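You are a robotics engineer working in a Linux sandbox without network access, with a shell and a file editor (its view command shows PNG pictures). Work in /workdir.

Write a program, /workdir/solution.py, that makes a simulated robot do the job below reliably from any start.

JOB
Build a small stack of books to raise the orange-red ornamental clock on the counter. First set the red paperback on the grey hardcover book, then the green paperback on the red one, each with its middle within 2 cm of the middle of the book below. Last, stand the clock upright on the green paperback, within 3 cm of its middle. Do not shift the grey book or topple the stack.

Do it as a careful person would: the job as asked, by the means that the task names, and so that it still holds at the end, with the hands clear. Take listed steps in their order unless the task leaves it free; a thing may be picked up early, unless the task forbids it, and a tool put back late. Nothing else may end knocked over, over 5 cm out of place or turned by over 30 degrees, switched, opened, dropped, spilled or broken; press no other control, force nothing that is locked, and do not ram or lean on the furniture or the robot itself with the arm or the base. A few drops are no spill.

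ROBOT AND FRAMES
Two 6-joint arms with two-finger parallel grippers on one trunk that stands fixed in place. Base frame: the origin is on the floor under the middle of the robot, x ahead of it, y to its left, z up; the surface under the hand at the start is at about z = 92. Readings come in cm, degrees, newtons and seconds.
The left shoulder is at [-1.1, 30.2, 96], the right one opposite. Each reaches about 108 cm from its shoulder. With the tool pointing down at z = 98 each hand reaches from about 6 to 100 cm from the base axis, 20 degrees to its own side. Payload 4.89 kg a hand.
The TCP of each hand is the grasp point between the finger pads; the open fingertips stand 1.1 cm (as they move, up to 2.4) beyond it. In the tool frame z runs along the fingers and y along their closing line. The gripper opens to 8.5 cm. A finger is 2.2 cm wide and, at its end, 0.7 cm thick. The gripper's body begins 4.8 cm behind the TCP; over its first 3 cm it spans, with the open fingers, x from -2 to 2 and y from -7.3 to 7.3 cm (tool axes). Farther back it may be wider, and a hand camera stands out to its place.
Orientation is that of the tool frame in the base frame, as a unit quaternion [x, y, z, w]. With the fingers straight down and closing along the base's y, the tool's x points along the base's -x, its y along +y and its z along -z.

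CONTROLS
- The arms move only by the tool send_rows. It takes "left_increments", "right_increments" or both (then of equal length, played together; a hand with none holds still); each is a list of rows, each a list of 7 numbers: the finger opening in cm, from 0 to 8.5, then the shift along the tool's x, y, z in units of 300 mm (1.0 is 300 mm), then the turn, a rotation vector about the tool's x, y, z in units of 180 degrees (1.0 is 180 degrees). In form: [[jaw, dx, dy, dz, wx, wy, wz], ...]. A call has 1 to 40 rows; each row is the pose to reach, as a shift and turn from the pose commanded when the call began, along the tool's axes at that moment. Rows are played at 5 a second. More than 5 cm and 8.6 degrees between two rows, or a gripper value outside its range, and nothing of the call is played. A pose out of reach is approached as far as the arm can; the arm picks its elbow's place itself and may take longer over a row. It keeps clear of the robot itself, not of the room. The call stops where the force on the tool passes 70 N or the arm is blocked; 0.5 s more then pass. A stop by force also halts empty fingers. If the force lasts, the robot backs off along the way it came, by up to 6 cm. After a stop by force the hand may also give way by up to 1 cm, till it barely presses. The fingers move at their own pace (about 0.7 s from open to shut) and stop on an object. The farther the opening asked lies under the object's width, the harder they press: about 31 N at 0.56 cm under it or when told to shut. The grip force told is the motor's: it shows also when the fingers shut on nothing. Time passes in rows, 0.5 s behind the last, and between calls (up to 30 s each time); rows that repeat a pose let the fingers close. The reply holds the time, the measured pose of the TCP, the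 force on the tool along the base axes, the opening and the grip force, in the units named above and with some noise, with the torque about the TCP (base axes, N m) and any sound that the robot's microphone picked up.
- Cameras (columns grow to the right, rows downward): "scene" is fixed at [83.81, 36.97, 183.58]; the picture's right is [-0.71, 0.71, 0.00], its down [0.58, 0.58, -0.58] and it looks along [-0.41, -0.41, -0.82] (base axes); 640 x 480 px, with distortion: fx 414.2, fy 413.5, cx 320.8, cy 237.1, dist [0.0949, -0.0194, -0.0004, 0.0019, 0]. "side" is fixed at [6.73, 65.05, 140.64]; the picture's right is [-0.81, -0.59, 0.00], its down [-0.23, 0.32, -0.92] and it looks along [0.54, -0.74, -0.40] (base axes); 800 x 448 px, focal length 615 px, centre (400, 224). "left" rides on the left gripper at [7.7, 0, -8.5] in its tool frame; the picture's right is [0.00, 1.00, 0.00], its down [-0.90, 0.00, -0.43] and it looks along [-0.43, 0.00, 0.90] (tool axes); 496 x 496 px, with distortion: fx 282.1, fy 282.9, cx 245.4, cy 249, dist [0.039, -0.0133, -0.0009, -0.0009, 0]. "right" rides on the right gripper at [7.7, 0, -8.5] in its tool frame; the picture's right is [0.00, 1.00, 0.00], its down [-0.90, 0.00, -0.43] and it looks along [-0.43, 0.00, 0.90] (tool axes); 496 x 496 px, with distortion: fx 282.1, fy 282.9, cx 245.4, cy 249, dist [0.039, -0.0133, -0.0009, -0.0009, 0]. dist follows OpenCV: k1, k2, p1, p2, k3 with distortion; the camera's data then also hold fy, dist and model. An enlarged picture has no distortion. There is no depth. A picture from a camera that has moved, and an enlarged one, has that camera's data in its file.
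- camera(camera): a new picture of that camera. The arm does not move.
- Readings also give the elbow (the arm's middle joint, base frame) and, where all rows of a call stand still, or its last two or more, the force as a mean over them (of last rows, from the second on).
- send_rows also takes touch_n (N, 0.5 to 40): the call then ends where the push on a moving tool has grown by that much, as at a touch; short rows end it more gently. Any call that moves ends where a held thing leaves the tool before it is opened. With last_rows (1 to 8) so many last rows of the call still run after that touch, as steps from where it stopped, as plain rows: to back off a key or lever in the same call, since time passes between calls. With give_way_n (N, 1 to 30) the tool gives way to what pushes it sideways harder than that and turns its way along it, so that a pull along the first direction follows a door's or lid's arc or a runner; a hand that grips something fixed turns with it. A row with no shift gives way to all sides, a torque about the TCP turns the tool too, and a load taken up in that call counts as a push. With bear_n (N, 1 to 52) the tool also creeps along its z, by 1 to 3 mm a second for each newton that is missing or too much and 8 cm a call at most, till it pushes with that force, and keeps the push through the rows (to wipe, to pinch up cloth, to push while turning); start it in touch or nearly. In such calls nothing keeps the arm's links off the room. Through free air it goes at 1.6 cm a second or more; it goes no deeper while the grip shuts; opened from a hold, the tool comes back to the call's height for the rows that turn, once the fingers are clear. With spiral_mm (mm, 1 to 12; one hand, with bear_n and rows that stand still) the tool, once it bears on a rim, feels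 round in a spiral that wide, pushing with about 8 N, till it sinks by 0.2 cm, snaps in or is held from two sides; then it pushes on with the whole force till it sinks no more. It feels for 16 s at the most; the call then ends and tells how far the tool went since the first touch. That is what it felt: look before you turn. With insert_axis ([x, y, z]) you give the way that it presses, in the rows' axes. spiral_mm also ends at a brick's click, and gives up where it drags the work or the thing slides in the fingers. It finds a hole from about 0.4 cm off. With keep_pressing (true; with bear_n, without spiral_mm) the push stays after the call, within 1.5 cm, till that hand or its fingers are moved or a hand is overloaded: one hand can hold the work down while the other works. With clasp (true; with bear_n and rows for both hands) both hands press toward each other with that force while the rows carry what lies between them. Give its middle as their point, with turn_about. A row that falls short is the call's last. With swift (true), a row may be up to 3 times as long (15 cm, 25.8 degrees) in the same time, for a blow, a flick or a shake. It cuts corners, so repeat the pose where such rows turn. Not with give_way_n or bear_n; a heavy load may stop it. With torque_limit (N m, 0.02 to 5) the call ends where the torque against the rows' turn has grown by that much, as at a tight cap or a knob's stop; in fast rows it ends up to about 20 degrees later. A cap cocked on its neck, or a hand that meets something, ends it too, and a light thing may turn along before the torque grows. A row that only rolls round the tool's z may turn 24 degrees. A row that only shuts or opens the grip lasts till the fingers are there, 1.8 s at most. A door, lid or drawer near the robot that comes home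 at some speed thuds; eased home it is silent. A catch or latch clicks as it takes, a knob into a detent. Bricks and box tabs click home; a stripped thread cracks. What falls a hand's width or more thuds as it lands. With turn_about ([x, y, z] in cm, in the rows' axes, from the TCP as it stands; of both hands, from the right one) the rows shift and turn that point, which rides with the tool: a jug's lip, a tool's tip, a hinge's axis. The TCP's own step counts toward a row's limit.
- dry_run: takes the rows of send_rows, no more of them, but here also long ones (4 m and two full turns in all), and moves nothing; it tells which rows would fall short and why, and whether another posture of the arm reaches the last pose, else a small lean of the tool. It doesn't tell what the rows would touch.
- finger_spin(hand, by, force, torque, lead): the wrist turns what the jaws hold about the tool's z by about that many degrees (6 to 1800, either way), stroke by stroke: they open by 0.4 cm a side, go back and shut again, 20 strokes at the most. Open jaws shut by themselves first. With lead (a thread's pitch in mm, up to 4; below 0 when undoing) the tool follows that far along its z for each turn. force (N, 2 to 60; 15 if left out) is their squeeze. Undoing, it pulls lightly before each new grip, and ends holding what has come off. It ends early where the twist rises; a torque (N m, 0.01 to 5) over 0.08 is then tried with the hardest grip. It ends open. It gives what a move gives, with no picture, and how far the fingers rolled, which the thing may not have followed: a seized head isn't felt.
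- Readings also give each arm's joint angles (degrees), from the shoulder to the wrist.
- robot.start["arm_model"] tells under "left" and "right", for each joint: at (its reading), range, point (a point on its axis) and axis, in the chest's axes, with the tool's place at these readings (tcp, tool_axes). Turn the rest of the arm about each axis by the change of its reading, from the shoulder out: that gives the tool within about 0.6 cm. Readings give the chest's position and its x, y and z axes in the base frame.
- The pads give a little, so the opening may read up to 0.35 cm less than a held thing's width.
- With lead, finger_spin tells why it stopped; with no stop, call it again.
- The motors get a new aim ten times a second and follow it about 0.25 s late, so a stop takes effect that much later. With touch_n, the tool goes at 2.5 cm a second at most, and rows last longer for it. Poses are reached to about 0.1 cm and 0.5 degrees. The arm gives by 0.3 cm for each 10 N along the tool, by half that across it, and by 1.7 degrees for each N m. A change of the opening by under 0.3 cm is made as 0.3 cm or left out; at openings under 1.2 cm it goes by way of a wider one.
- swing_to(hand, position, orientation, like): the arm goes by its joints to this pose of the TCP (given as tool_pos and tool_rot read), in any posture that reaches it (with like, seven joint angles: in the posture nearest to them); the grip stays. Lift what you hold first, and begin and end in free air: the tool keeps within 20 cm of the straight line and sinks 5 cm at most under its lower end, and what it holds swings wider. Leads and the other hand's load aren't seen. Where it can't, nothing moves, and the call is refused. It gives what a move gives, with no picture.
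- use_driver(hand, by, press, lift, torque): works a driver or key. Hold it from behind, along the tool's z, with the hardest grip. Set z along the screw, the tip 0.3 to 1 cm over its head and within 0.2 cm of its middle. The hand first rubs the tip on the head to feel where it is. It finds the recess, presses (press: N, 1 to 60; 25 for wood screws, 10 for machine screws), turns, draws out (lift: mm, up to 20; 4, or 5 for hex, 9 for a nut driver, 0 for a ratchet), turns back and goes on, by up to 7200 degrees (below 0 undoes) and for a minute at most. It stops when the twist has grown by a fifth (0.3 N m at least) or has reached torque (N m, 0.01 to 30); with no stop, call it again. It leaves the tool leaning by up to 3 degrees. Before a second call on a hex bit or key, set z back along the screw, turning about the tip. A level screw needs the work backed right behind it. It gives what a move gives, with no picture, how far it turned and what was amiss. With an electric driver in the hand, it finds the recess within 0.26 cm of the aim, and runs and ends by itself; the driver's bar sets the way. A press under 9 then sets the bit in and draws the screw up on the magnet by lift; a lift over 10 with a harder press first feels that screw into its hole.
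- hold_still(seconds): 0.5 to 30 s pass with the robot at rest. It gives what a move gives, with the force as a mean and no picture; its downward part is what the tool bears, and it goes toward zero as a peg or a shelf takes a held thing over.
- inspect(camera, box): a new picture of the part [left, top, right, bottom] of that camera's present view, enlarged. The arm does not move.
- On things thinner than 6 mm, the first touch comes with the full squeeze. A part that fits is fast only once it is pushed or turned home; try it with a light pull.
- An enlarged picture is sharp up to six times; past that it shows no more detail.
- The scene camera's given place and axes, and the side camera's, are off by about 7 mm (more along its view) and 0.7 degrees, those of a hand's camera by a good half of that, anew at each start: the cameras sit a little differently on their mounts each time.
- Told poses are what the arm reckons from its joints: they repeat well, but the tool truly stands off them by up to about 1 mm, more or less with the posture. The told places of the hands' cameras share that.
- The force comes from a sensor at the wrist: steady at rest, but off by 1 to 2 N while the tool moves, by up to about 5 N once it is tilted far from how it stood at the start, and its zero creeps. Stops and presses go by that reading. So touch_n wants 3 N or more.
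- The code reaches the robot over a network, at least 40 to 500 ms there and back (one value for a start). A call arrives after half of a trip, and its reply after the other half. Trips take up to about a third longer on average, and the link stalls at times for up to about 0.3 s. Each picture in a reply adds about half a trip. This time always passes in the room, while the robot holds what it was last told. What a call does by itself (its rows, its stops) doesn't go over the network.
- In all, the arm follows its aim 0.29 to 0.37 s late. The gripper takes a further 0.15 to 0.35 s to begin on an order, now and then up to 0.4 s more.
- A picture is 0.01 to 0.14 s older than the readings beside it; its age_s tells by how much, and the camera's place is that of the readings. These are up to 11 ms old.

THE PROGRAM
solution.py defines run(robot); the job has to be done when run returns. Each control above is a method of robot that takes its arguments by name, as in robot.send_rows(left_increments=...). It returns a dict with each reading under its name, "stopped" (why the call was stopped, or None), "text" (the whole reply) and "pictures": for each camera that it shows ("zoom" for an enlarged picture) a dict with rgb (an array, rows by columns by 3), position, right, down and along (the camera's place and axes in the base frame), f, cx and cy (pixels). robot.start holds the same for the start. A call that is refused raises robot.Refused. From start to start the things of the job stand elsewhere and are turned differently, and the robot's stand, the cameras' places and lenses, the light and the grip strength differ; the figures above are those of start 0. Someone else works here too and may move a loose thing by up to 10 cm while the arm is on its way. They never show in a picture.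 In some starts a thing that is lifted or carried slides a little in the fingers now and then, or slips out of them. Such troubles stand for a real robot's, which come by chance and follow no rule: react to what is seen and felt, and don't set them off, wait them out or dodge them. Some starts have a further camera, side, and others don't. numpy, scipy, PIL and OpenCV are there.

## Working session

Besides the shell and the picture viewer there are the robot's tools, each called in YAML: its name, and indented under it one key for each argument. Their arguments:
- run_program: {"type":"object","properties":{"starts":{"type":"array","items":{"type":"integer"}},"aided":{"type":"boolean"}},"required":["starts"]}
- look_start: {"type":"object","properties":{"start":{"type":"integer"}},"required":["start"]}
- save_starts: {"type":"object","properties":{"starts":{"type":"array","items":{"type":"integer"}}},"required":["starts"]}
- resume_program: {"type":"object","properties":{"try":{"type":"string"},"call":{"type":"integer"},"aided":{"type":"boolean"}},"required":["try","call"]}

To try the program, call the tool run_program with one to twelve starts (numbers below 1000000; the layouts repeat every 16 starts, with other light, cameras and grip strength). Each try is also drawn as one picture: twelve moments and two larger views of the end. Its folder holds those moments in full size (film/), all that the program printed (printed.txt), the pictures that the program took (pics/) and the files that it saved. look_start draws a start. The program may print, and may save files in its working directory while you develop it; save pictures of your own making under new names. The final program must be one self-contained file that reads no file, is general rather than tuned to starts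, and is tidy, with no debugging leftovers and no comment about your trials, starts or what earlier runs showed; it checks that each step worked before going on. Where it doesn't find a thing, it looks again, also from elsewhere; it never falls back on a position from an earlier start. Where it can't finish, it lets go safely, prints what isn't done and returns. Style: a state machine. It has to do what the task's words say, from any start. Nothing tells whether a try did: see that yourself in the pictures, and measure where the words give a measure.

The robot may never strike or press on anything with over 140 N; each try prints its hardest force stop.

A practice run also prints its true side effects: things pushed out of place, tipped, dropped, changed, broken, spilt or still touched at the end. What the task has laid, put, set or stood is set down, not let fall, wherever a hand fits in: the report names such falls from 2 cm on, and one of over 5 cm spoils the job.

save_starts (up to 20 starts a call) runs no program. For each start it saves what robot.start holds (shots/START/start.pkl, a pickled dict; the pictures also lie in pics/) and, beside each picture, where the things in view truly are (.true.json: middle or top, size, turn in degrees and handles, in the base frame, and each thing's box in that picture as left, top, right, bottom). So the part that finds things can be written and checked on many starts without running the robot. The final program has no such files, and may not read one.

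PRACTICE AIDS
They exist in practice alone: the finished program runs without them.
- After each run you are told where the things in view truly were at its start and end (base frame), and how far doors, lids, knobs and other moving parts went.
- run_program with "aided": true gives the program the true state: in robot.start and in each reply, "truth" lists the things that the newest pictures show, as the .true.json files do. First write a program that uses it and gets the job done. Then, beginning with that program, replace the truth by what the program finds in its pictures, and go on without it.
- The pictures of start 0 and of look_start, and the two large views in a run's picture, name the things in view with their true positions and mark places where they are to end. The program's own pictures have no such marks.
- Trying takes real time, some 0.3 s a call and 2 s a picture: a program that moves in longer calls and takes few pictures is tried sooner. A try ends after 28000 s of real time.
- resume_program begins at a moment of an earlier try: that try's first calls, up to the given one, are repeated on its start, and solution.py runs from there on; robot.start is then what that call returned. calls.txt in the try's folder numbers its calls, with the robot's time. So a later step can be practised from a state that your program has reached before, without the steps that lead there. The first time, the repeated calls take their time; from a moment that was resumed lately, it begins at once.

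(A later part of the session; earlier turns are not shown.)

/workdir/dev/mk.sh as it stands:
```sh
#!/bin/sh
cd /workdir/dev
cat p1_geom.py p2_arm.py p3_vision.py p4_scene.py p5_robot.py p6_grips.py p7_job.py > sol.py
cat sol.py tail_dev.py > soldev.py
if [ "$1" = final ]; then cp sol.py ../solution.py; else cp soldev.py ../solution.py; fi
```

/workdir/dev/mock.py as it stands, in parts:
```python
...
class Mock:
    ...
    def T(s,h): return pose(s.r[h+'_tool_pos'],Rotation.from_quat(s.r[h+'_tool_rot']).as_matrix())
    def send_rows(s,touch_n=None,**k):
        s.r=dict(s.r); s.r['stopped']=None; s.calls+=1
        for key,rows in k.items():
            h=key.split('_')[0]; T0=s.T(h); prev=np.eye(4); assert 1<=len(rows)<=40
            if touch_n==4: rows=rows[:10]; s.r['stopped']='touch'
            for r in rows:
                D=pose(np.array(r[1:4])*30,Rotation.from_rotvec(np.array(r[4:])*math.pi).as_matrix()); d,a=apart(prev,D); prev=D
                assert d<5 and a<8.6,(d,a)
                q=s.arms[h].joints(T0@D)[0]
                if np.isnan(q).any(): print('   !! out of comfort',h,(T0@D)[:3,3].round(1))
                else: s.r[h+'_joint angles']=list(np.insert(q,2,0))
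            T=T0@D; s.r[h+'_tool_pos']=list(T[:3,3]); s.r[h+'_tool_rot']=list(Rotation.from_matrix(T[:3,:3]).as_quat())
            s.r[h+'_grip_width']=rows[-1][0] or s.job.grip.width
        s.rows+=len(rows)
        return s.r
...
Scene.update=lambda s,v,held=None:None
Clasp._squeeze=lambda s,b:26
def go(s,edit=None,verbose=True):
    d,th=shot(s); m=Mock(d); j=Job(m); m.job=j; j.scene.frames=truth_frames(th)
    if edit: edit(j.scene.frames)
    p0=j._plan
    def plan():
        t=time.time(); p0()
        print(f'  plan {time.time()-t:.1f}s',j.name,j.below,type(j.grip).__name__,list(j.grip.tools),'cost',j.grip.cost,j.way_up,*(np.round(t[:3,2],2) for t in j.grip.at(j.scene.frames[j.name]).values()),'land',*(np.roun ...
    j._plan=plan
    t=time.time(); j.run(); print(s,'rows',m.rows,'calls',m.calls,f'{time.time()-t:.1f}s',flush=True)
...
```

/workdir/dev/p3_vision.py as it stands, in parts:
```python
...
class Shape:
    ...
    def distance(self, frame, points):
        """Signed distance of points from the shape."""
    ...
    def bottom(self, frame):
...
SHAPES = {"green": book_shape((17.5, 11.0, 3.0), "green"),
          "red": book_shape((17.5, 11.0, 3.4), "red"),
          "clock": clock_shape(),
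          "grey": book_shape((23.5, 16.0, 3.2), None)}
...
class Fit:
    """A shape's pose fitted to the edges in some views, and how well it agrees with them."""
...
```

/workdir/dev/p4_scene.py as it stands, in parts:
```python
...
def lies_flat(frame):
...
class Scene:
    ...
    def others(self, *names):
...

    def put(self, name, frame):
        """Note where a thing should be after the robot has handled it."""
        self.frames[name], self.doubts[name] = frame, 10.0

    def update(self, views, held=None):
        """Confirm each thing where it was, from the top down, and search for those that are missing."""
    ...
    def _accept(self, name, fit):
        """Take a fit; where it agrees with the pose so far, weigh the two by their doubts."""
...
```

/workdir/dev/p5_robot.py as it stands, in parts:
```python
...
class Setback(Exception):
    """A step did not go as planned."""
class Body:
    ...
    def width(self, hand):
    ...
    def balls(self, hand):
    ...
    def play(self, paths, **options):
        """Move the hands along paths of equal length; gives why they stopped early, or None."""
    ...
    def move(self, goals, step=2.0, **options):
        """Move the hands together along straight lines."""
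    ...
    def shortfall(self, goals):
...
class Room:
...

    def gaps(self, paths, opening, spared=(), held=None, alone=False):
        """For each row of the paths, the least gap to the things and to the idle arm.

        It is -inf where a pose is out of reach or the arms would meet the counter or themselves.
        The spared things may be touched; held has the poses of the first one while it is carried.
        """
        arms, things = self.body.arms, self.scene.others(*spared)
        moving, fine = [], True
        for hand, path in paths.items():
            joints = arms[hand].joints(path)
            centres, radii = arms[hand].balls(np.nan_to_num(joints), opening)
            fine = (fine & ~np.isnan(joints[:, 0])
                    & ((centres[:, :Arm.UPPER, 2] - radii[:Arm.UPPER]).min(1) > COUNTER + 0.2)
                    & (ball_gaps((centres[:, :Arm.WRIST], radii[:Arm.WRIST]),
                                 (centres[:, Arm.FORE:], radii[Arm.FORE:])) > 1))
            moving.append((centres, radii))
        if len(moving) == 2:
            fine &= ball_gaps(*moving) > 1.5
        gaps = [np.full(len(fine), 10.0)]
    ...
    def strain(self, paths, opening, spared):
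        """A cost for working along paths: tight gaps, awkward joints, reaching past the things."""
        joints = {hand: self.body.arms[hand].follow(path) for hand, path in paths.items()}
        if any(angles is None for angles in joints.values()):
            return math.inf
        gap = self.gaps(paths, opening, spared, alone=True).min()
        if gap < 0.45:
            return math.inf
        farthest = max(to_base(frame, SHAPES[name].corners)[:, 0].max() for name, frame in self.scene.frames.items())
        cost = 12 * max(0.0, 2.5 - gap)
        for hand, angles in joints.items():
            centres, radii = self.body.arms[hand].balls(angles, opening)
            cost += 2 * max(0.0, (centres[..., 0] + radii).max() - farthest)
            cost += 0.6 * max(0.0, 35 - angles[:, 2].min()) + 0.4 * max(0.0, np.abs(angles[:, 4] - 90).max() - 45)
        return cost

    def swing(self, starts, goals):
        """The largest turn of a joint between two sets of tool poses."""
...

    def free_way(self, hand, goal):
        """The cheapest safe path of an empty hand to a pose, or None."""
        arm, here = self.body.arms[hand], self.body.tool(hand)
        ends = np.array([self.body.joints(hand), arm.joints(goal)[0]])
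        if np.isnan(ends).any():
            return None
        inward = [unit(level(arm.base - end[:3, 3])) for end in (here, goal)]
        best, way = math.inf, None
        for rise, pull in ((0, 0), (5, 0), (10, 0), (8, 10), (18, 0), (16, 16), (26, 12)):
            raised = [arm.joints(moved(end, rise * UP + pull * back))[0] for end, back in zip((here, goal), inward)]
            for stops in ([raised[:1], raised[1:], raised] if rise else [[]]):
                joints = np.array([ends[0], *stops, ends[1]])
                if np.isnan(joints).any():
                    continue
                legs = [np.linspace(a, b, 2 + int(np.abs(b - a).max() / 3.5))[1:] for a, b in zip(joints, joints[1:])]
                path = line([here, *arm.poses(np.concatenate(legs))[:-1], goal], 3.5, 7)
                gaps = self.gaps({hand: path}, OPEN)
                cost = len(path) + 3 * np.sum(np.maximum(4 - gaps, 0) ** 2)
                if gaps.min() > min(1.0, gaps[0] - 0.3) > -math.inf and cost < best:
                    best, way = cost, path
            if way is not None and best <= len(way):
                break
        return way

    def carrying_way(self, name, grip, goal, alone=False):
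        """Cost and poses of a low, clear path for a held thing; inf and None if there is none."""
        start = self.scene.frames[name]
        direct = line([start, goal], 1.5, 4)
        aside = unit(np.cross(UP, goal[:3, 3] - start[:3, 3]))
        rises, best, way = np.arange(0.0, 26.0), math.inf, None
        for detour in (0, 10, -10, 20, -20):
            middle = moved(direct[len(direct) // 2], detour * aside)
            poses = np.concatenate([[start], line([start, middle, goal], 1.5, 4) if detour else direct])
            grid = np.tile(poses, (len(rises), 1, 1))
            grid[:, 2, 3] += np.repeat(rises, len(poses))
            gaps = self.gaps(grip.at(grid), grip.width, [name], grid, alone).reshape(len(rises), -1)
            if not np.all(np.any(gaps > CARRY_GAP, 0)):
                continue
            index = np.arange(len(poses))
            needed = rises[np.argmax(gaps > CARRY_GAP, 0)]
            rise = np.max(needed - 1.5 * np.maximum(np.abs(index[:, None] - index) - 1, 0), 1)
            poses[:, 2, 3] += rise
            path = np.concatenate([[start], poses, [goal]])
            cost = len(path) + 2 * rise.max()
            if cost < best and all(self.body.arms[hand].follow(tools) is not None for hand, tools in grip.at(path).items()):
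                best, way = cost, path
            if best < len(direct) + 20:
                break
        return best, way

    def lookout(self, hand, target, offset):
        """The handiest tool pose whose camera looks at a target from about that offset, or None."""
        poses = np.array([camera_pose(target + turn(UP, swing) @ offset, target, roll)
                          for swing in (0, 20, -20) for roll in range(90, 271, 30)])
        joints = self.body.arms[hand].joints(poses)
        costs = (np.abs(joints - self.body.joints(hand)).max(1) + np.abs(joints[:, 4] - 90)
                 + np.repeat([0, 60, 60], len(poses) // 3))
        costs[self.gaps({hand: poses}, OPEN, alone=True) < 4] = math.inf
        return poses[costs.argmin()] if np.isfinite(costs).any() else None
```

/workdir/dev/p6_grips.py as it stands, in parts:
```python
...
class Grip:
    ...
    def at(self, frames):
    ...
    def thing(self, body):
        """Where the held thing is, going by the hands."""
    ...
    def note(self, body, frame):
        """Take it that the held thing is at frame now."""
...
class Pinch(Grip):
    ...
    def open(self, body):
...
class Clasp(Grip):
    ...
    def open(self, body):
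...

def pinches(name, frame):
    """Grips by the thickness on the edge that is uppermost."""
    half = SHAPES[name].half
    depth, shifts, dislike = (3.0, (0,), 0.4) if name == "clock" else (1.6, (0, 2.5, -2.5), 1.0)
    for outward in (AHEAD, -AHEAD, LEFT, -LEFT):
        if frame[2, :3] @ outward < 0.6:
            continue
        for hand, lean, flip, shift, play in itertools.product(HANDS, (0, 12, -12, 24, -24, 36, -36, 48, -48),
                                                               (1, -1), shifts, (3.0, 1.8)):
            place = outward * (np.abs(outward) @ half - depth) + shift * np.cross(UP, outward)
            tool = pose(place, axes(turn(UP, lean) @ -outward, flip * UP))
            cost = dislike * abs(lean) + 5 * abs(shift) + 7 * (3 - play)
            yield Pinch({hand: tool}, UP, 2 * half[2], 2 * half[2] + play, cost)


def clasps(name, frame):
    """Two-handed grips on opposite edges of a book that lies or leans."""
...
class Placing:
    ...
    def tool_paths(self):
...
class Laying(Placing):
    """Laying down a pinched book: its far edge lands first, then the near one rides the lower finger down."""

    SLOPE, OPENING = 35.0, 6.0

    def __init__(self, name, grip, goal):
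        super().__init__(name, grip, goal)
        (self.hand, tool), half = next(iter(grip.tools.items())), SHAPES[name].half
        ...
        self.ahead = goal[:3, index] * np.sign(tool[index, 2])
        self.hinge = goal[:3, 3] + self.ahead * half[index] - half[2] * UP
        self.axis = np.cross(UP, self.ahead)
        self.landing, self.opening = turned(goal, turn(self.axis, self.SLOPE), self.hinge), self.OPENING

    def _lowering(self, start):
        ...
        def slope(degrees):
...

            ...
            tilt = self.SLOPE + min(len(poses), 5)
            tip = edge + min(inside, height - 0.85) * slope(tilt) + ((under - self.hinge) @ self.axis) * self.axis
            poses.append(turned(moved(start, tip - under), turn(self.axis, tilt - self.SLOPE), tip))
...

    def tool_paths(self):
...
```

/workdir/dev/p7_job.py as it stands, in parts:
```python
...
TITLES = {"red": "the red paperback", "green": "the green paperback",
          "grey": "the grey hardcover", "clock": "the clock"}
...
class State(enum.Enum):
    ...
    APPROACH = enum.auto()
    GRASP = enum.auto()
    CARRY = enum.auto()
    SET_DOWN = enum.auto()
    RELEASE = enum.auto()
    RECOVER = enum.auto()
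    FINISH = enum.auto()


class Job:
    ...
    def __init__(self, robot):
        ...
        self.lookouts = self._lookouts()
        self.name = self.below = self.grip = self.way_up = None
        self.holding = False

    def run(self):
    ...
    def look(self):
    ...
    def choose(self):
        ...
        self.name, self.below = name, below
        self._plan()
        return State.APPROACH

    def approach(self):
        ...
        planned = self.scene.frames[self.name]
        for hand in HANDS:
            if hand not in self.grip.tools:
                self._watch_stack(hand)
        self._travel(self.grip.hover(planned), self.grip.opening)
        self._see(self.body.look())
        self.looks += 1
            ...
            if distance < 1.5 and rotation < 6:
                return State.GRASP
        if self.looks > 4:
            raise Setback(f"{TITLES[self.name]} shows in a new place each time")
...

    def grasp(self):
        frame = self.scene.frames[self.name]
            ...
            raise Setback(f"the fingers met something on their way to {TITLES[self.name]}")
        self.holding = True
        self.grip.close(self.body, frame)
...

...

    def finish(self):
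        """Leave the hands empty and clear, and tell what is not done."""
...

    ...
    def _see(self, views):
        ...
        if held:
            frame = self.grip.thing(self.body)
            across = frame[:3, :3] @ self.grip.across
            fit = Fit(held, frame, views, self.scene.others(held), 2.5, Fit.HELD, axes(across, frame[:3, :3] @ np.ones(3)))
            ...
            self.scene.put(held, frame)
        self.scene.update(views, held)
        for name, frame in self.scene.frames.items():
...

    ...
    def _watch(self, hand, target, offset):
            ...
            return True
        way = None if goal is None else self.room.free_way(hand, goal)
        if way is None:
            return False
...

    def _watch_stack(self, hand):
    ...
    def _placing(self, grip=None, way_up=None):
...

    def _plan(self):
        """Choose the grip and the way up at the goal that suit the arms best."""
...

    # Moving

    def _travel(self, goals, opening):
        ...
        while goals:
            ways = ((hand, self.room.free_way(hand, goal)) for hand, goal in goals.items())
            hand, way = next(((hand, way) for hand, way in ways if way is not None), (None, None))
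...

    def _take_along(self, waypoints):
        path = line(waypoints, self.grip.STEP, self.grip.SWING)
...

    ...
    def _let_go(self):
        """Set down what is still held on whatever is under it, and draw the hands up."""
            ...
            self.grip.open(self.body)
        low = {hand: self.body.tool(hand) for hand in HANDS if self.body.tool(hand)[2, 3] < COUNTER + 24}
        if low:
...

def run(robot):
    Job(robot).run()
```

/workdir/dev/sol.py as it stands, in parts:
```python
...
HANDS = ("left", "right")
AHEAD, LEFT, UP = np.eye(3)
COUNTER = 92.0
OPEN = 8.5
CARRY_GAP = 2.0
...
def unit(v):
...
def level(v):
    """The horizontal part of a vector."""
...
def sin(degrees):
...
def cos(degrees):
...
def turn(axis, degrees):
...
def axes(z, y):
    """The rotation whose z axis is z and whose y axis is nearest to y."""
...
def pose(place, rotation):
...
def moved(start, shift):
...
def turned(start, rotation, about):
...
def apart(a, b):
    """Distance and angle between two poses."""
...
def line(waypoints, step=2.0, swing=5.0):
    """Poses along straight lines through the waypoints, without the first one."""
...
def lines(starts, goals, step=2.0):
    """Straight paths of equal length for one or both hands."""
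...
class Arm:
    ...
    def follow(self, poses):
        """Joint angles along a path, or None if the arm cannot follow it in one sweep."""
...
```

```bash
cd /workdir/dev
python3 - <<'E'
s=open('p5_robot.py').read()
a=s.index("    def gaps(self"); b=s.index("            centres, radii = arms[hand].balls(np.nan_to_num(joints), opening)")
s=s[:a]+'''    def joints(self, paths):
        return {hand: self.body.arms[hand].joints(path) for hand, path in paths.items()}

    def gaps(self, paths, opening, spared=(), held=None, alone=False):
        """For each row of some paths of joint angles, the least gap to the things and the idle arm.

        It is -inf where a pose is out of reach or the arms would meet the counter or themselves.
        The spared things may be touched; held has the poses of the first one while it is carried.
        """
        arms, things = self.body.arms, self.scene.others(*spared)
        moving, fine = [], True
        for hand, joints in paths.items():
'''+s[b:]
s=s.replace("gap = self.gaps(paths, opening, spared, alone=True).min()","gap = self.gaps(joints, opening, spared, alone=True).min()")
s=s.replace("self.gaps(grip.at(grid), grip.width","self.gaps(self.joints(grip.at(grid)), grip.width")
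s=s.replace("costs[self.gaps({hand: poses}, OPEN, alone=True) < 4]","costs[self.gaps({hand: joints}, OPEN, alone=True) < 4]")
a=s.index("                legs = [np.linspace"); b=s.index("            if way is not None and best <= len(way):")
s=s[:a]+'''                joints = np.concatenate([ends[:1]] + [np.linspace(a, b, 2 + int(np.abs(b - a).max() / 4))[1:]
                                                      for a, b in zip(joints, joints[1:])])
                gaps = self.gaps({hand: joints}, OPEN)
                cost = len(joints) + 3 * np.sum(np.maximum(4 - gaps[1:], 0) ** 2)
                if gaps[1:].min() > max(-1.0, min(1.0, gaps[0] - 0.3)) and cost < best:
                    best, way = cost, line([here, *arm.poses(joints)[1:-1], goal], 4, 7.5)
'''+s[b:]
s=s.replace("            if way is not None and best <= len(way):\n                break\n        return way\n","        return way\n")
s=s.replace("def free_way(self, hand, goal):","def free_way(self, hand, goal, opening):").replace("gaps = self.gaps({hand: joints}, OPEN)\n","gaps = self.gaps({hand: joints}, max(opening, self.body.width(hand)))\n")
s=s.replace('''    def lookout(self''','''    def sliding_way(self, name, goal):
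        """The poses of a book that slides straight to goal, or None if it would push something."""
        poses = np.concatenate([[self.scene.frames[name]], line([self.scene.frames[name], goal], 0.5, 2)])
        points = np.einsum("nij,bj->nbi", poses[:, :3, :3], SHAPES[name].shell) + poses[:, None, :3, 3]
        gaps = np.array([SHAPES[other].distance(frame, points).min(1) for other, frame in self.scene.others(name).items()])
        return poses if np.all(gaps > np.minimum(gaps[:, :1] - 0.2, 1.0)) else None

    def lookout(self''')
open('p5_robot.py','w').write(s)

s=open('p6_grips.py').read()
s=s.replace('''def pinches(name''','''class Press(Grip):
    """One hand's fingertips bear on the cover of a lying book, to slide it."""

    FORCE = 18.0

    def ready(self, frame):
        return {hand: moved(tool, 0.7 * UP) for hand, tool in self.at(frame).items()}

    def hover(self, frame):
        return {hand: moved(tool, 7 * UP) for hand, tool in self.at(frame).items()}

    def slide(self, body, frames):
        """Feel down to the cover and take the book through frames; tells whether that went through."""
        body.move({hand: moved(tool, -1.2 * UP) for hand, tool in self.at(frames[0]).items()}, 0.25, touch_n=4)
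        self.note(body, frames[0])
        return not body.play(self.at(np.concatenate([frames[[0] * 4], frames])), bear_n=self.FORCE)


def presses(name, frame):
    upward = UP * np.sign(frame[2, 2])
    for hand, along, lean in itertools.product(HANDS, (AHEAD, -AHEAD, LEFT, -LEFT), (0, 20, -20, 35, -35)):
        rotation = axes(turn(along, lean) @ -upward, along)
        tool = pose(upward * (SHAPES[name].half[2] + 1.1 * (cos(lean) + abs(sin(lean)))), rotation)
        yield Press({hand: tool}, UP, OPEN, OPEN, 0.5 * abs(lean) + 10 * abs(along[1]))


def pinches(name''')
s=s.replace("self.hinge = goal[:3, 3] + self.ahead * half[index] - half[2] * UP","self.hinge = goal[:3, 3] + self.ahead * (half[index] - self.CREEP) - half[2] * UP")
s=s.replace("turned(goal, turn(self.axis, self.SLOPE), self.hinge), self.OPENING","turned(moved(goal, -self.CREEP * self.ahead), turn(self.axis, self.SLOPE), self.hinge), self.OPENING")
s=s.replace("SLOPE, OPENING = 35.0, 6.0","SLOPE, OPENING, CREEP = 35.0, 6.0, 0.3")
s=s.replace("tip = edge + min(inside, height - 0.85) * slope(tilt)","tip = edge + min(inside, height - 0.85 + self.CREEP) * slope(tilt)")
open('p6_grips.py','w').write(s)

s=open('p4_scene.py').read()
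s=s.replace('''    def put(self, name, frame):
        """Note where a thing should be after the robot has handled it."""
        self.frames[name], self.doubts[name] = frame, 10.0
''','''    def put(self, name, frame, doubt=10.0):
        """Note where a thing should be after the robot has handled it."""
        self.frames[name], self.doubts[name] = frame, doubt

    def check_held(self, name, frame, across, views):
        """Correct the pose of a held thing, which can only have slid across the squeeze."""
        self.put(name, frame, 0.6)
        fit = Fit(name, frame, views, self.others(name), 2.5, Fit.HELD,
                  axes(frame[:3, :3] @ across, frame[:3, :3] @ np.ones(3)))
        if fit.quality > self.FOUND:
            self._accept(name, fit)
''')
open('p4_scene.py','w').write(s)

s=open('p7_job.py').read()
a=s.index("            frame = self.grip.thing(self.body)\n            across"); b=s.index("        self.scene.update(views, held)")
s=s[:a]+'''            self.scene.check_held(held, self.grip.thing(self.body), self.grip.across, views)
            self.grip.note(self.body, self.scene.frames[held])
'''+s[b:]
s=s.replace("    GRASP = enum.auto()\n","    SLIDE = enum.auto()\n    GRASP = enum.auto()\n")
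s=s.replace("        self._plan()\n        return State.APPROACH","        if not (self._plan_carry() or self._plan_slide()):\n            raise Setback(f\"no grip on {TITLES[name]} is in reach and clear\")\n        return State.APPROACH")
s=s.replace("                return State.GRASP\n","                return State.SLIDE if isinstance(self.grip, Press) else State.GRASP\n")
a=s.index("    def grasp(self):"); b=s.index("        self.holding = True")
s=s[:a]+'''    def slide(self):
        """Slide a book over the counter to where the hands can take it."""
        self._reach_in()
        start = self.scene.frames[self.name]
        self.scene.put(self.name, self.slide_goal)
        if not self.grip.slide(self.body, line([start, self.slide_goal], 0.5, 2)):
            raise Setback(f"sliding {TITLES[self.name]} was stopped")
        return State.WITHDRAW

    def grasp(self):
        self._reach_in()
        frame = self.scene.frames[self.name]
'''+s[b:]
s=s.replace("    RECOVER = enum.auto()\n","    RECOVER = enum.auto()\n    WITHDRAW = enum.auto()\n")
a=s.index("        for hand in HANDS:\n            self._watch_stack(hand)\n        return State.LOOK\n\n    def recover"); b=s.index("    def finish(self)")
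s=s[:a]+'''        return State.WITHDRAW

    def recover(self):
        """Let go of what is still held, and see how things stand before the arms move away."""
        self._let_go()
        self._see(self.body.look())
        return State.WITHDRAW

    def withdraw(self):
        self._lift_hands()
        for hand in HANDS + HANDS[:1]:
            self._watch_stack(hand)
        return State.LOOK

'''+s[b:]
a=s.index("    def _plan(self):"); b=s.index("    # Moving")
s=s[:a]+'''    def _usable(self, grips, frame):
        """The grips that the hands can get into with the thing at frame, with their costs, cheapest first."""
        usable = []
        for grip in grips:
            hover = grip.hover(frame)
            cost = grip.cost + self.room.strain(lines(hover, grip.ready(frame), 2.5), grip.opening, [self.name])
            if cost < math.inf:
                usable.append((cost + 0.03 * self.room.swing({hand: self.body.tool(hand) for hand in hover}, hover), grip))
        return sorted(usable, key=lambda option: option[0])

    def _plan_carry(self):
        """Choose the grip and the way up at the goal that suit the arms best; tells whether there are any."""
        name, frame = self.name, self.scene.frames[self.name]
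        spins, flips = ((0, 24, -24, 47, -47), (1,)) if name == "clock" else ((0, 30, -30, 90), (1, -1))
        options = []
        for cost, grip in self._usable(itertools.chain(pinches(name, frame), clasps(name, frame)), frame)[:16]:
            for spin, half, flip in itertools.product(spins, (0, 180), flips):
                placing = self._placing(grip, (spin + half, flip))
                options.append((cost + (name != "clock") * 120 * abs(sin(spin))
                                + 0.15 * apart(frame, placing.landing)[1]
                                + 0.1 * self.room.swing(grip.at(frame), grip.at(placing.landing))
                                + self.room.strain(placing.tool_paths(), placing.opening, [name, self.below]),
                                grip, (spin + half, flip)))
        for cost, grip, way_up in sorted(options, key=lambda option: option[0])[:15]:
            above = moved(self._placing(grip, way_up).landing, (CARRY_GAP + 0.5) * UP)
            if cost < math.inf and self.room.carrying_way(name, grip, above, alone=True)[1] is not None:
                self.grip, self.way_up = grip, way_up
                return True
        return False

    def _plan_slide(self):
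        """Choose a slide toward the place where a book first was, after which it can be clasped."""
        name, frame = self.name, self.scene.frames[self.name]
        if name == "clock" or not lies_flat(frame) or SHAPES[name].bottom(frame) > COUNTER + 1:
            return False
        home = level(self.first_seen[name][:3, 3] - frame[:3, 3])
        shifts = [home] + [turn(UP, heading) @ AHEAD * far for far in (5, 9, 13) for heading in range(0, 360, 30)]
        length = self.scene.frames["grey"][:3, 0]
        askew = math.degrees(math.atan(np.cross(frame[:3, 0], length)[2] / (frame[:3, 0] @ length or 1e-9)))
        for shift in sorted(shifts, key=lambda shift: np.linalg.norm(shift - home))[:20]:
            for spin in (askew, 0):
                goal = moved(turned(frame, turn(UP, spin), frame[:3, 3]), shift)
                poses = self.room.sliding_way(name, goal)
                if poses is None or apart(frame, goal) < (2, 0) or not self._usable(clasps(name, goal), goal):
                    continue
                for _, grip in self._usable(presses(name, frame), frame):
                    if self.room.strain(grip.at(poses), OPEN, [name]) < math.inf:
                        self.grip, self.slide_goal = grip, goal
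                        return True
        return False

'''+s[b:]
s=s.replace("self.name = self.below = self.grip = self.way_up = None","self.name = self.below = self.grip = self.way_up = self.slide_goal = None")
s=s.replace("self.room.free_way(hand, goal)) for","self.room.free_way(hand, goal, opening)) for").replace("self.room.free_way(hand, goal)\n","self.room.free_way(hand, goal, OPEN)\n")
s=s.replace('''    def _take_along(self''','''    def _reach_in(self):
        """Go from hovering down to the thing, feeling for anything in the way."""
        frame = self.scene.frames[self.name]
        self.tries[self.name] += 1
        self.looks = 0
        self.body.move(self.grip.hover(frame))
        ready = self.grip.ready(frame)
        self.body.move(ready, 0.5, touch_n=5)
        if self.body.shortfall(ready) > 0.8:
            raise Setback(f"the fingers met something on their way to {TITLES[self.name]}")

    def _take_along(self''')
a=s.index("        low = {hand: self.body.tool"); b=s.index("def run(robot):")
s=s[:a]+'''        self._lift_hands()

    def _lift_hands(self):
        """Draw hands that are close to something up and back, as far as their reach allows."""
        for hand in HANDS:
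            tool, arm = self.body.tool(hand), self.body.arms[hand]
            if self.room.gaps({hand: self.body.joints(hand)[None]}, OPEN, alone=True)[0] < 4:
                ways = (unit(UP - tool[:3, 2]), -tool[:3, 2], unit(UP + unit(level(arm.base - tool[:3, 3]))))
                goals = [moved(tool, far * way) for far in (7, 4) for way in ways]
                self.body.move({hand: next((goal for goal in goals if arm.follow(goal) is not None), goals[0])}, 1.0)


'''+s[b:]
open('p7_job.py','w').write(s)
E
sed -i 's/p0=j._plan$/p0=j._plan_carry/; s/t=time.time(); p0()/t=time.time(); ok=p0()\n        if not ok: print("  no carry plan",j.name); return ok/; s/    j._plan=plan/        return ok\n    j._plan_carry=plan/; s/def send_rows(s,touch_n=None,/def send_rows(s,touch_n=None,bear_n=None,/' mock.py
sed -i 's/^Clasp._squeeze/Scene.check_held=lambda s,n,f,a,v:s.put(n,f)\nClasp._squeeze/; s/if touch_n==4: rows=rows\[:10\]/if touch_n==4: rows=rows[:len(rows)\/\/2]/' mock.py
./mk.sh; python3 mock.py 0 4 | tail -14; python3 - <<'E'
from mock import *
def e(F): F['green']=pose([78.1,20.9,93.5],np.eye(3))
go(4,e)
E
```

```text
  plan 0.6s red grey Pinch ['right'] cost 0.0 (0, 1) [ 0.  0. -1.] land [ 0.82  0.   -0.57]
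  plan 0.3s green red Clasp ['left', 'right'] cost 4.009137594713567 (0, 1) [-0.02 -0.5  -0.87] [ 0.01  0.34 -0.94] land [ 0.   -0.5  -0.87] [-0.    0.34 -0.94]
  plan 0.2s clock green Pinch ['right'] cost 0.0 (47, 1) [ 0.  0. -1.] land [ 0.  0. -1.]
done: the red paperback is on the grey hardcover, 0.0 cm from its middle
done: the green paperback is on the red paperback, 0.0 cm from its middle
done: the clock is on the green paperback, 0.0 cm from its middle
0 rows 506 calls 44 2.1s
  plan 0.6s red grey Pinch ['right'] cost 0.0 (0, 1) [ 0.  0. -1.] land [ 0.82  0.   -0.57]
  plan 0.2s green red Clasp ['left', 'right'] cost 4.009137594713567 (0, 1) [-0.02 -0.5  -0.87] [ 0.01  0.34 -0.94] land [ 0.   -0.5  -0.87] [-0.    0.34 -0.94]
  plan 0.2s clock green Pinch ['right'] cost 14.4 (47, 1) [ 0.18  0.56 -0.81] land [ 0.4   0.43 -0.81]
done: the red paperback is on the grey hardcover, 0.0 cm from its middle
done: the green paperback is on the red paperback, 0.0 cm from its middle
done: the clock is on the green paperback, 0.0 cm from its middle
4 rows 542 calls 43 1.9s
  plan 0.6s red grey Pinch ['right'] cost 0.0 (0, 1) [ 0.  0. -1.] land [ 0.82  0.   -0.57]
  no carry plan green
  plan 0.2s green red Clasp ['left', 'right'] cost 7.2 (180, 1) [ 0.   -0.5  -0.87] [-0.    0.64 -0.77] land [ 0.   -0.5  -0.87] [ 0.    0.64 -0.77]
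  plan 0.2s clock green Pinch ['right'] cost 14.4 (227, 1) [ 0.18  0.56 -0.81] land [ 0.4   0.43 -0.81]
done: the red paperback is on the grey hardcover, 0.0 cm from its middle
done: the green paperback is on the red paperback, 0.0 cm from its middle
done: the clock is on the green paperback, 0.0 cm from its middle
4 rows 609 calls 49 2.2s
```

```bash
cd /workdir/dev; sed -i 's/apart(frame, goal) < (2, 0)/apart(frame, goal)[0] < 2/' p7_job.py; ./mk.sh
```

```text
(no output)
```

run_program:
  starts: [4,8,9,10,11,12,13,14,15]
  aided: true

```text
start 4: the program ran to its end; ended at 206 s after 89 calls; force stops 0; side effects: none; picture: runs/017_start4/film.png
truly, at the start (base frame, cm): paperback middle [44.8, -20.0, 100.7], turned 0.0 degrees; book middle [63.8, 6.0, 93.6], turned -180.0 degrees; paperback middle [73.7, 28.0, 93.5], turned 178.0 degrees; ceramic clock middle [92.2, -30.4, 101.3], turned -108.0 degrees; wash temperature dial middle [40.6, -12.1, 81.9], turned to -60.0 degrees (shut -60.0, open 60.0)
truly, at the end (base frame, cm): paperback middle [63.8, 6.1, 96.9], turned -69.0 degrees; book middle [63.8, 6.0, 93.6], turned 136.0 degrees; paperback middle [63.8, 5.8, 100.1], turned 116.0 degrees; ceramic clock middle [64.4, 5.7, 110.9], turned -133.0 degrees
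truly, parts that move: wash temperature dial turns from -60 (shut) to 60 (open) degrees: -60 at the start, -60 to -60 on the way, -60 at the end; detergent drawer slides from 0 (shut) to 150 (open) mm: 0 at the start, 0 to 0 on the way, 0 at the end; wash program dial turns from 0 (shut) to 260 (open) degrees: 0 at the start, 0 to 0 on the way, 0 at the end; washer start button slides from 0 (shut) to 3 (open) mm: -0 at the start, -0 to -0 on the way, -0 at the end; washer power button slides from 0 (shut) to 3 (open) mm: -0 at the start, -0 to -0 on the way, -0 at the end; washer delay button slides from 0 (shut) to 3 (open) mm: -0 at the start, -0 to -0 on the way, -0 at the end; washer extra rinse button slides from 0 (shut) to 3 (open) mm: -0 at the start, -0 to -0 on the way, -0 at the end; galley faucet lever turns from 0 (shut) to 45 (open) degrees: 0 at the start, 0 to 0 on the way, 0 at the end
done: the red paperback is on the grey hardcover, 0.1 cm from its middle
done: the green paperback is on the red paperback, 0.2 cm from its middle
done: the clock is on the green paperback, 0.5 cm from its middle

start 8: the program ran to its end; ended at 158 s after 89 calls; force stops 0; side effects: none; picture: runs/017_start8/film.png
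truly, at the start (base frame, cm): paperback middle [36.8, -40.4, 100.7], turned 0.0 degrees; book middle [48.8, 1.0, 93.6], turned -180.0 degrees; paperback middle [58.7, 23.0, 93.5], turned 178.0 degrees; ceramic clock middle [82.7, -24.2, 101.3], turned -108.0 degrees
truly, at the end (base frame, cm): paperback middle [48.5, 1.0, 96.9], turned -53.0 degrees; book middle [48.8, 1.0, 93.6], turned 74.0 degrees; paperback middle [48.7, 1.1, 100.1], turned 116.0 degrees; ceramic clock middle [48.8, 0.6, 110.9], turned -132.0 degrees; wash temperature dial middle [25.6, -17.1, 81.9], turned to -60.0 degrees (shut -60.0, open 60.0); detergent drawer middle [31.6, 12.6, 78.8], slid to 0.0 (shut 0.0, open 15.0)
truly, parts that move: detergent drawer slides from 0 (shut) to 150 (open) mm: 0 at the start, 0 to 0 on the way, 0 at the end; wash program dial turns from 0 (shut) to 260 (open) degrees: 0 at the start, 0 to 0 on the way, 0 at the end; wash temperature dial turns from -60 (shut) to 60 (open) degrees: -60 at the start, -60 to -60 on the way, -60 at the end; washer start button slides from 0 (shut) to 3 (open) mm: -0 at the start, -0 to -0 on the way, -0 at the end; washer power button slides from 0 (shut) to 3 (open) mm: -0 at the start, -0 to -0 on the way, -0 at the end; washer delay button slides from 0 (shut) to 3 (open) mm: -0 at the start, -0 to -0 on the way, -0 at the end; washer extra rinse button slides from 0 (shut) to 3 (open) mm: -0 at the start, -0 to -0 on the way, -0 at the end; washer soak button slides from 0 (shut) to 3 (open) mm: -0 at the start, -0 to -0 on the way, -0 at the end
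done: the red paperback is on the grey hardcover, 0.4 cm from its middle
done: the green paperback is on the red paperback, 0.5 cm from its middle
done: the clock is on the green paperback, 0.3 cm from its middle

start 9: the program ran to its end; ended at 209 s after 103 calls; force stops 0; side effects: none; picture: runs/017_start9/film.png
truly, at the start (base frame, cm): paperback middle [45.1, -37.2, 100.7], turned 0.0 degrees; book middle [48.8, 6.0, 93.6], turned -180.0 degrees; paperback middle [58.7, 28.0, 93.5], turned 178.0 degrees; ceramic clock middle [70.9, -27.6, 101.3], turned -108.0 degrees
truly, at the end (base frame, cm): paperback middle [49.1, 6.0, 96.9], turned 99.0 degrees; book middle [48.8, 6.0, 93.6], turned -96.0 degrees; paperback middle [48.7, 6.3, 100.1], turned -83.0 degrees; ceramic clock middle [48.8, 7.0, 110.9], turned -133.0 degrees
truly, parts that move: detergent drawer slides from 0 (shut) to 150 (open) mm: 0 at the start, 0 to 0 on the way, 0 at the end; wash program dial turns from 0 (shut) to 260 (open) degrees: 0 at the start, 0 to 0 on the way, 0 at the end; tester plus contact arm turns from 0 (shut) to 100 (open) degrees: 100 at the start, 100 to 100 on the way, 100 at the end; galley faucet lever turns from 0 (shut) to 45 (open) degrees: 0 at the start, 0 to 0 on the way, 0 at the end; galley light switch turns from -6 (shut) to 6 (open) degrees: 6 at the start, 6 to 6 on the way, 6 at the end
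done: the red paperback is on the grey hardcover, 0.5 cm from its middle
done: the green paperback is on the red paperback, 0.6 cm from its middle
done: the clock is on the green paperback, 0.7 cm from its middle

start 10: the program ran to its end; ended at 184 s after 90 calls; force stops 0; side effects: none; picture: runs/017_start10/film.png
truly, at the start (base frame, cm): paperback middle [56.5, -34.1, 100.7], turned 0.0 degrees; book middle [48.7, 1.0, 93.6], turned -180.0 degrees; paperback middle [58.7, 23.0, 93.5], turned 178.0 degrees; ceramic clock middle [76.6, -37.7, 101.3], turned -108.0 degrees
truly, at the end (base frame, cm): paperback middle [49.1, 1.3, 96.9], turned -117.0 degrees; book middle [48.8, 1.0, 93.6], turned -111.0 degrees; paperback middle [48.7, 1.1, 100.1], turned 66.0 degrees; ceramic clock middle [48.7, 0.9, 110.9], turned -133.0 degrees; detergent drawer middle [31.6, 12.6, 78.8], slid to 0.0 (shut 0.0, open 15.0)
truly, parts that move: detergent drawer slides from 0 (shut) to 150 (open) mm: 0 at the start, 0 to 0 on the way, 0 at the end; galley faucet lever turns from 0 (shut) to 45 (open) degrees: 0 at the start, 0 to 0 on the way, 0 at the end; galley light switch turns from -6 (shut) to 6 (open) degrees: 6 at the start, 6 to 6 on the way, 6 at the end; tester plus contact arm turns from 0 (shut) to 100 (open) degrees: 100 at the start, 100 to 100 on the way, 100 at the end
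done: the red paperback is on the grey hardcover, 0.3 cm from its middle
done: the green paperback is on the red paperback, 0.6 cm from its middle
done: the clock is on the green paperback, 0.3 cm from its middle

start 11: the program ran to its end; ended at 165 s after 90 calls; force stops 0; side effects: none; picture: runs/017_start11/film.png
truly, at the start (base frame, cm): paperback middle [41.6, -41.2, 100.7], turned 0.0 degrees; book middle [53.8, 1.0, 93.6], turned -180.0 degrees; paperback middle [63.7, 23.0, 93.5], turned 178.0 degrees; ceramic clock middle [73.2, -21.8, 101.3], turned -108.0 degrees; detergent drawer middle [36.6, 12.6, 78.8], slid to 0.0 (shut 0.0, open 15.0)
truly, at the end (base frame, cm): paperback middle [53.9, 0.9, 96.9], turned 52.0 degrees; book middle [53.8, 1.0, 93.6], turned -179.0 degrees; paperback middle [54.0, 1.1, 100.1], turned -142.0 degrees; ceramic clock middle [54.3, 1.0, 110.9], turned -132.0 degrees; detergent drawer middle [36.6, 12.6, 78.8], slid to 0.0 (shut 0.0, open 15.0)
truly, parts that move: detergent drawer slides from 0 (shut) to 150 (open) mm: 0 at the start, 0 to 0 on the way, 0 at the end; wash program dial turns from 0 (shut) to 260 (open) degrees: 0 at the start, 0 to 0 on the way, 0 at the end; wash temperature dial turns from -60 (shut) to 60 (open) degrees: -60 at the start, -60 to -60 on the way, -60 at the end; washer soak button slides from 0 (shut) to 3 (open) mm: -0 at the start, -0 to -0 on the way, -0 at the end; galley faucet lever turns from 0 (shut) to 45 (open) degrees: 0 at the start, 0 to 0 on the way, 0 at the end; galley light switch turns from -6 (shut) to 6 (open) degrees: 6 at the start, 6 to 6 on the way, 6 at the end
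done: the red paperback is on the grey hardcover, 0.0 cm from its middle
done: the green paperback is on the red paperback, 0.3 cm from its middle
done: the clock is on the green paperback, 0.1 cm from its middle

start 12: the program ran to its end; ended at 522 s after 273 calls; force stops 0; side effects: none; picture: runs/017_start12/film.png
truly, at the start (base frame, cm): paperback middle [47.0, -34.5, 100.7], turned 0.0 degrees; book middle [48.8, 6.0, 93.6], turned -180.0 degrees; paperback middle [58.7, 28.0, 93.5], turned 178.0 degrees; ceramic clock middle [78.9, -14.2, 101.3], turned -108.0 degrees
truly, at the end (base frame, cm): paperback middle [48.8, 6.0, 96.9], turned 78.0 degrees; book middle [48.8, 6.0, 93.6], turned -116.0 degrees; paperback middle [48.8, 6.4, 100.1], turned 149.0 degrees; ceramic clock middle [48.9, 5.9, 110.9], turned -156.0 degrees; detergent drawer middle [31.6, 17.6, 78.8], slid to 0.0 (shut 0.0, open 15.0); wash temperature dial middle [25.6, -12.1, 81.9], turned to -60.0 degrees (shut -60.0, open 60.0)
truly, parts that move: detergent drawer slides from 0 (shut) to 150 (open) mm: 0 at the start, 0 to 0 on the way, 0 at the end; wash program dial turns from 0 (shut) to 260 (open) degrees: 0 at the start, 0 to 0 on the way, 0 at the end; wash temperature dial turns from -60 (shut) to 60 (open) degrees: -60 at the start, -60 to -60 on the way, -60 at the end; washer start button slides from 0 (shut) to 3 (open) mm: -0 at the start, -0 to -0 on the way, -0 at the end; tester plus contact arm turns from 0 (shut) to 100 (open) degrees: 100 at the start, 100 to 100 on the way, 100 at the end; washer power button slides from 0 (shut) to 3 (open) mm: -0 at the start, -0 to -0 on the way, -0 at the end; washer delay button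 slides from 0 (shut) to 3 (open) mm: -0 at the start, -0 to -0 on the way, -0 at the end; galley faucet lever turns from 0 (shut) to 45 (open) degrees: 0 at the start, 0 to 0 on the way, 0 at the end
CARRY: there is no clear way for the clock
done: the red paperback is on the grey hardcover, 0.4 cm from its middle
done: the green paperback is on the red paperback, 0.4 cm from its middle
done: the clock is on the green paperback, 0.1 cm from its middle

start 13: the program ran to its end; ended at 152 s after 90 calls; force stops 0; side effects: none; picture: runs/017_start13/film.png
truly, at the start (base frame, cm): paperback middle [44.0, -28.9, 100.7], turned 0.0 degrees; book middle [48.8, 1.0, 93.6], turned -180.0 degrees; paperback middle [58.7, 23.0, 93.5], turned 178.0 degrees; ceramic clock middle [66.9, -14.0, 101.3], turned -108.0 degrees
truly, at the end (base frame, cm): paperback middle [48.6, 0.7, 96.9], turned -71.0 degrees; book middle [48.8, 1.0, 93.6], turned 92.0 degrees; paperback middle [48.7, 0.9, 100.1], turned 106.0 degrees; ceramic clock middle [49.0, 0.1, 110.9], turned -132.0 degrees; wash temperature dial middle [25.6, -17.1, 81.9], turned to -60.0 degrees (shut -60.0, open 60.0); detergent drawer middle [31.6, 12.6, 78.8], slid to 0.0 (shut 0.0, open 15.0)
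truly, parts that move: detergent drawer slides from 0 (shut) to 150 (open) mm: 0 at the start, 0 to 0 on the way, 0 at the end; wash temperature dial turns from -60 (shut) to 60 (open) degrees: -60 at the start, -60 to -60 on the way, -60 at the end; wash program dial turns from 0 (shut) to 260 (open) degrees: 0 at the start, 0 to 0 on the way, 0 at the end; washer start button slides from 0 (shut) to 3 (open) mm: -0 at the start, -0 to -0 on the way, -0 at the end; washer power button slides from 0 (shut) to 3 (open) mm: -0 at the start, -0 to -0 on the way, -0 at the end; washer delay button slides from 0 (shut) to 3 (open) mm: -0 at the start, -0 to -0 on the way, -0 at the end; washer extra rinse button slides from 0 (shut) to 3 (open) mm: -0 at the start, -0 to -0 on the way, -0 at the end; washer soak button slides from 0 (shut) to 3 (open) mm: -0 at the start, -0 to -0 on the way, -0 at the end
done: the red paperback is on the grey hardcover, 0.4 cm from its middle
done: the green paperback is on the red paperback, 0.6 cm from its middle
done: the clock is on the green paperback, 0.6 cm from its middle

start 14: the program ran to its end; ended at 162 s after 80 calls; force stops 0; side effects: none; picture: runs/017_start14/film.png
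truly, at the start (base frame, cm): paperback middle [58.5, -31.2, 100.7], turned 0.0 degrees; book middle [53.8, -4.0, 93.6], turned -180.0 degrees; paperback middle [63.7, 18.0, 93.5], turned 178.0 degrees; ceramic clock middle [74.2, -12.1, 101.3], turned -108.0 degrees; detergent drawer middle [36.6, 7.6, 78.8], slid to 0.0 (shut 0.0, open 15.0)
truly, at the end (base frame, cm): paperback middle [54.0, -3.8, 96.9], turned -78.0 degrees; book middle [53.8, -4.0, 93.6], turned -142.0 degrees; paperback middle [54.2, -4.0, 100.1], turned 94.0 degrees; ceramic clock middle [53.9, -3.9, 110.9], turned -133.0 degrees; detergent drawer middle [36.6, 7.6, 78.8], slid to 0.0 (shut 0.0, open 15.0)
truly, parts that move: detergent drawer slides from 0 (shut) to 150 (open) mm: 0 at the start, 0 to 0 on the way, 0 at the end; wash temperature dial turns from -60 (shut) to 60 (open) degrees: -60 at the start, -60 to -60 on the way, -60 at the end; galley faucet lever turns from 0 (shut) to 45 (open) degrees: 0 at the start, 0 to 0 on the way, 0 at the end; galley light switch turns from -6 (shut) to 6 (open) degrees: 6 at the start, 6 to 6 on the way, 6 at the end
done: the red paperback is on the grey hardcover, 0.4 cm from its middle
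done: the green paperback is on the red paperback, 0.7 cm from its middle
done: the clock is on the green paperback, 0.2 cm from its middle

start 15: the program ran to its end; ended at 163 s after 91 calls; force stops 0; side effects: none; picture: runs/017_start15/film.png
truly, at the start (base frame, cm): paperback middle [51.1, -31.4, 100.7], turned 0.0 degrees; book middle [48.8, 1.0, 93.6], turned -180.0 degrees; paperback middle [58.7, 23.0, 93.5], turned 178.0 degrees; ceramic clock middle [80.9, -22.8, 101.3], turned -108.0 degrees
truly, at the end (base frame, cm): paperback middle [48.6, 0.8, 96.9], turned -95.0 degrees; book middle [48.8, 1.0, 93.6], turned 79.0 degrees; paperback middle [48.5, 0.7, 100.1], turned 89.0 degrees; ceramic clock middle [48.6, 0.4, 110.9], turned -132.0 degrees; detergent drawer middle [31.6, 12.6, 78.8], slid to 0.0 (shut 0.0, open 15.0)
truly, parts that move: detergent drawer slides from 0 (shut) to 150 (open) mm: 0 at the start, 0 to 0 on the way, 0 at the end; wash program dial turns from 0 (shut) to 260 (open) degrees: 0 at the start, 0 to 0 on the way, 0 at the end; wash temperature dial turns from -60 (shut) to 60 (open) degrees: -60 at the start, -60 to -60 on the way, -60 at the end; galley faucet lever turns from 0 (shut) to 45 (open) degrees: 0 at the start, 0 to 0 on the way, 0 at the end; galley light switch turns from -6 (shut) to 6 (open) degrees: 6 at the start, 6 to 6 on the way, 6 at the end
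done: the red paperback is on the grey hardcover, 0.7 cm from its middle
done: the green paperback is on the red paperback, 0.2 cm from its middle
done: the clock is on the green paperback, 0.6 cm from its middle
```

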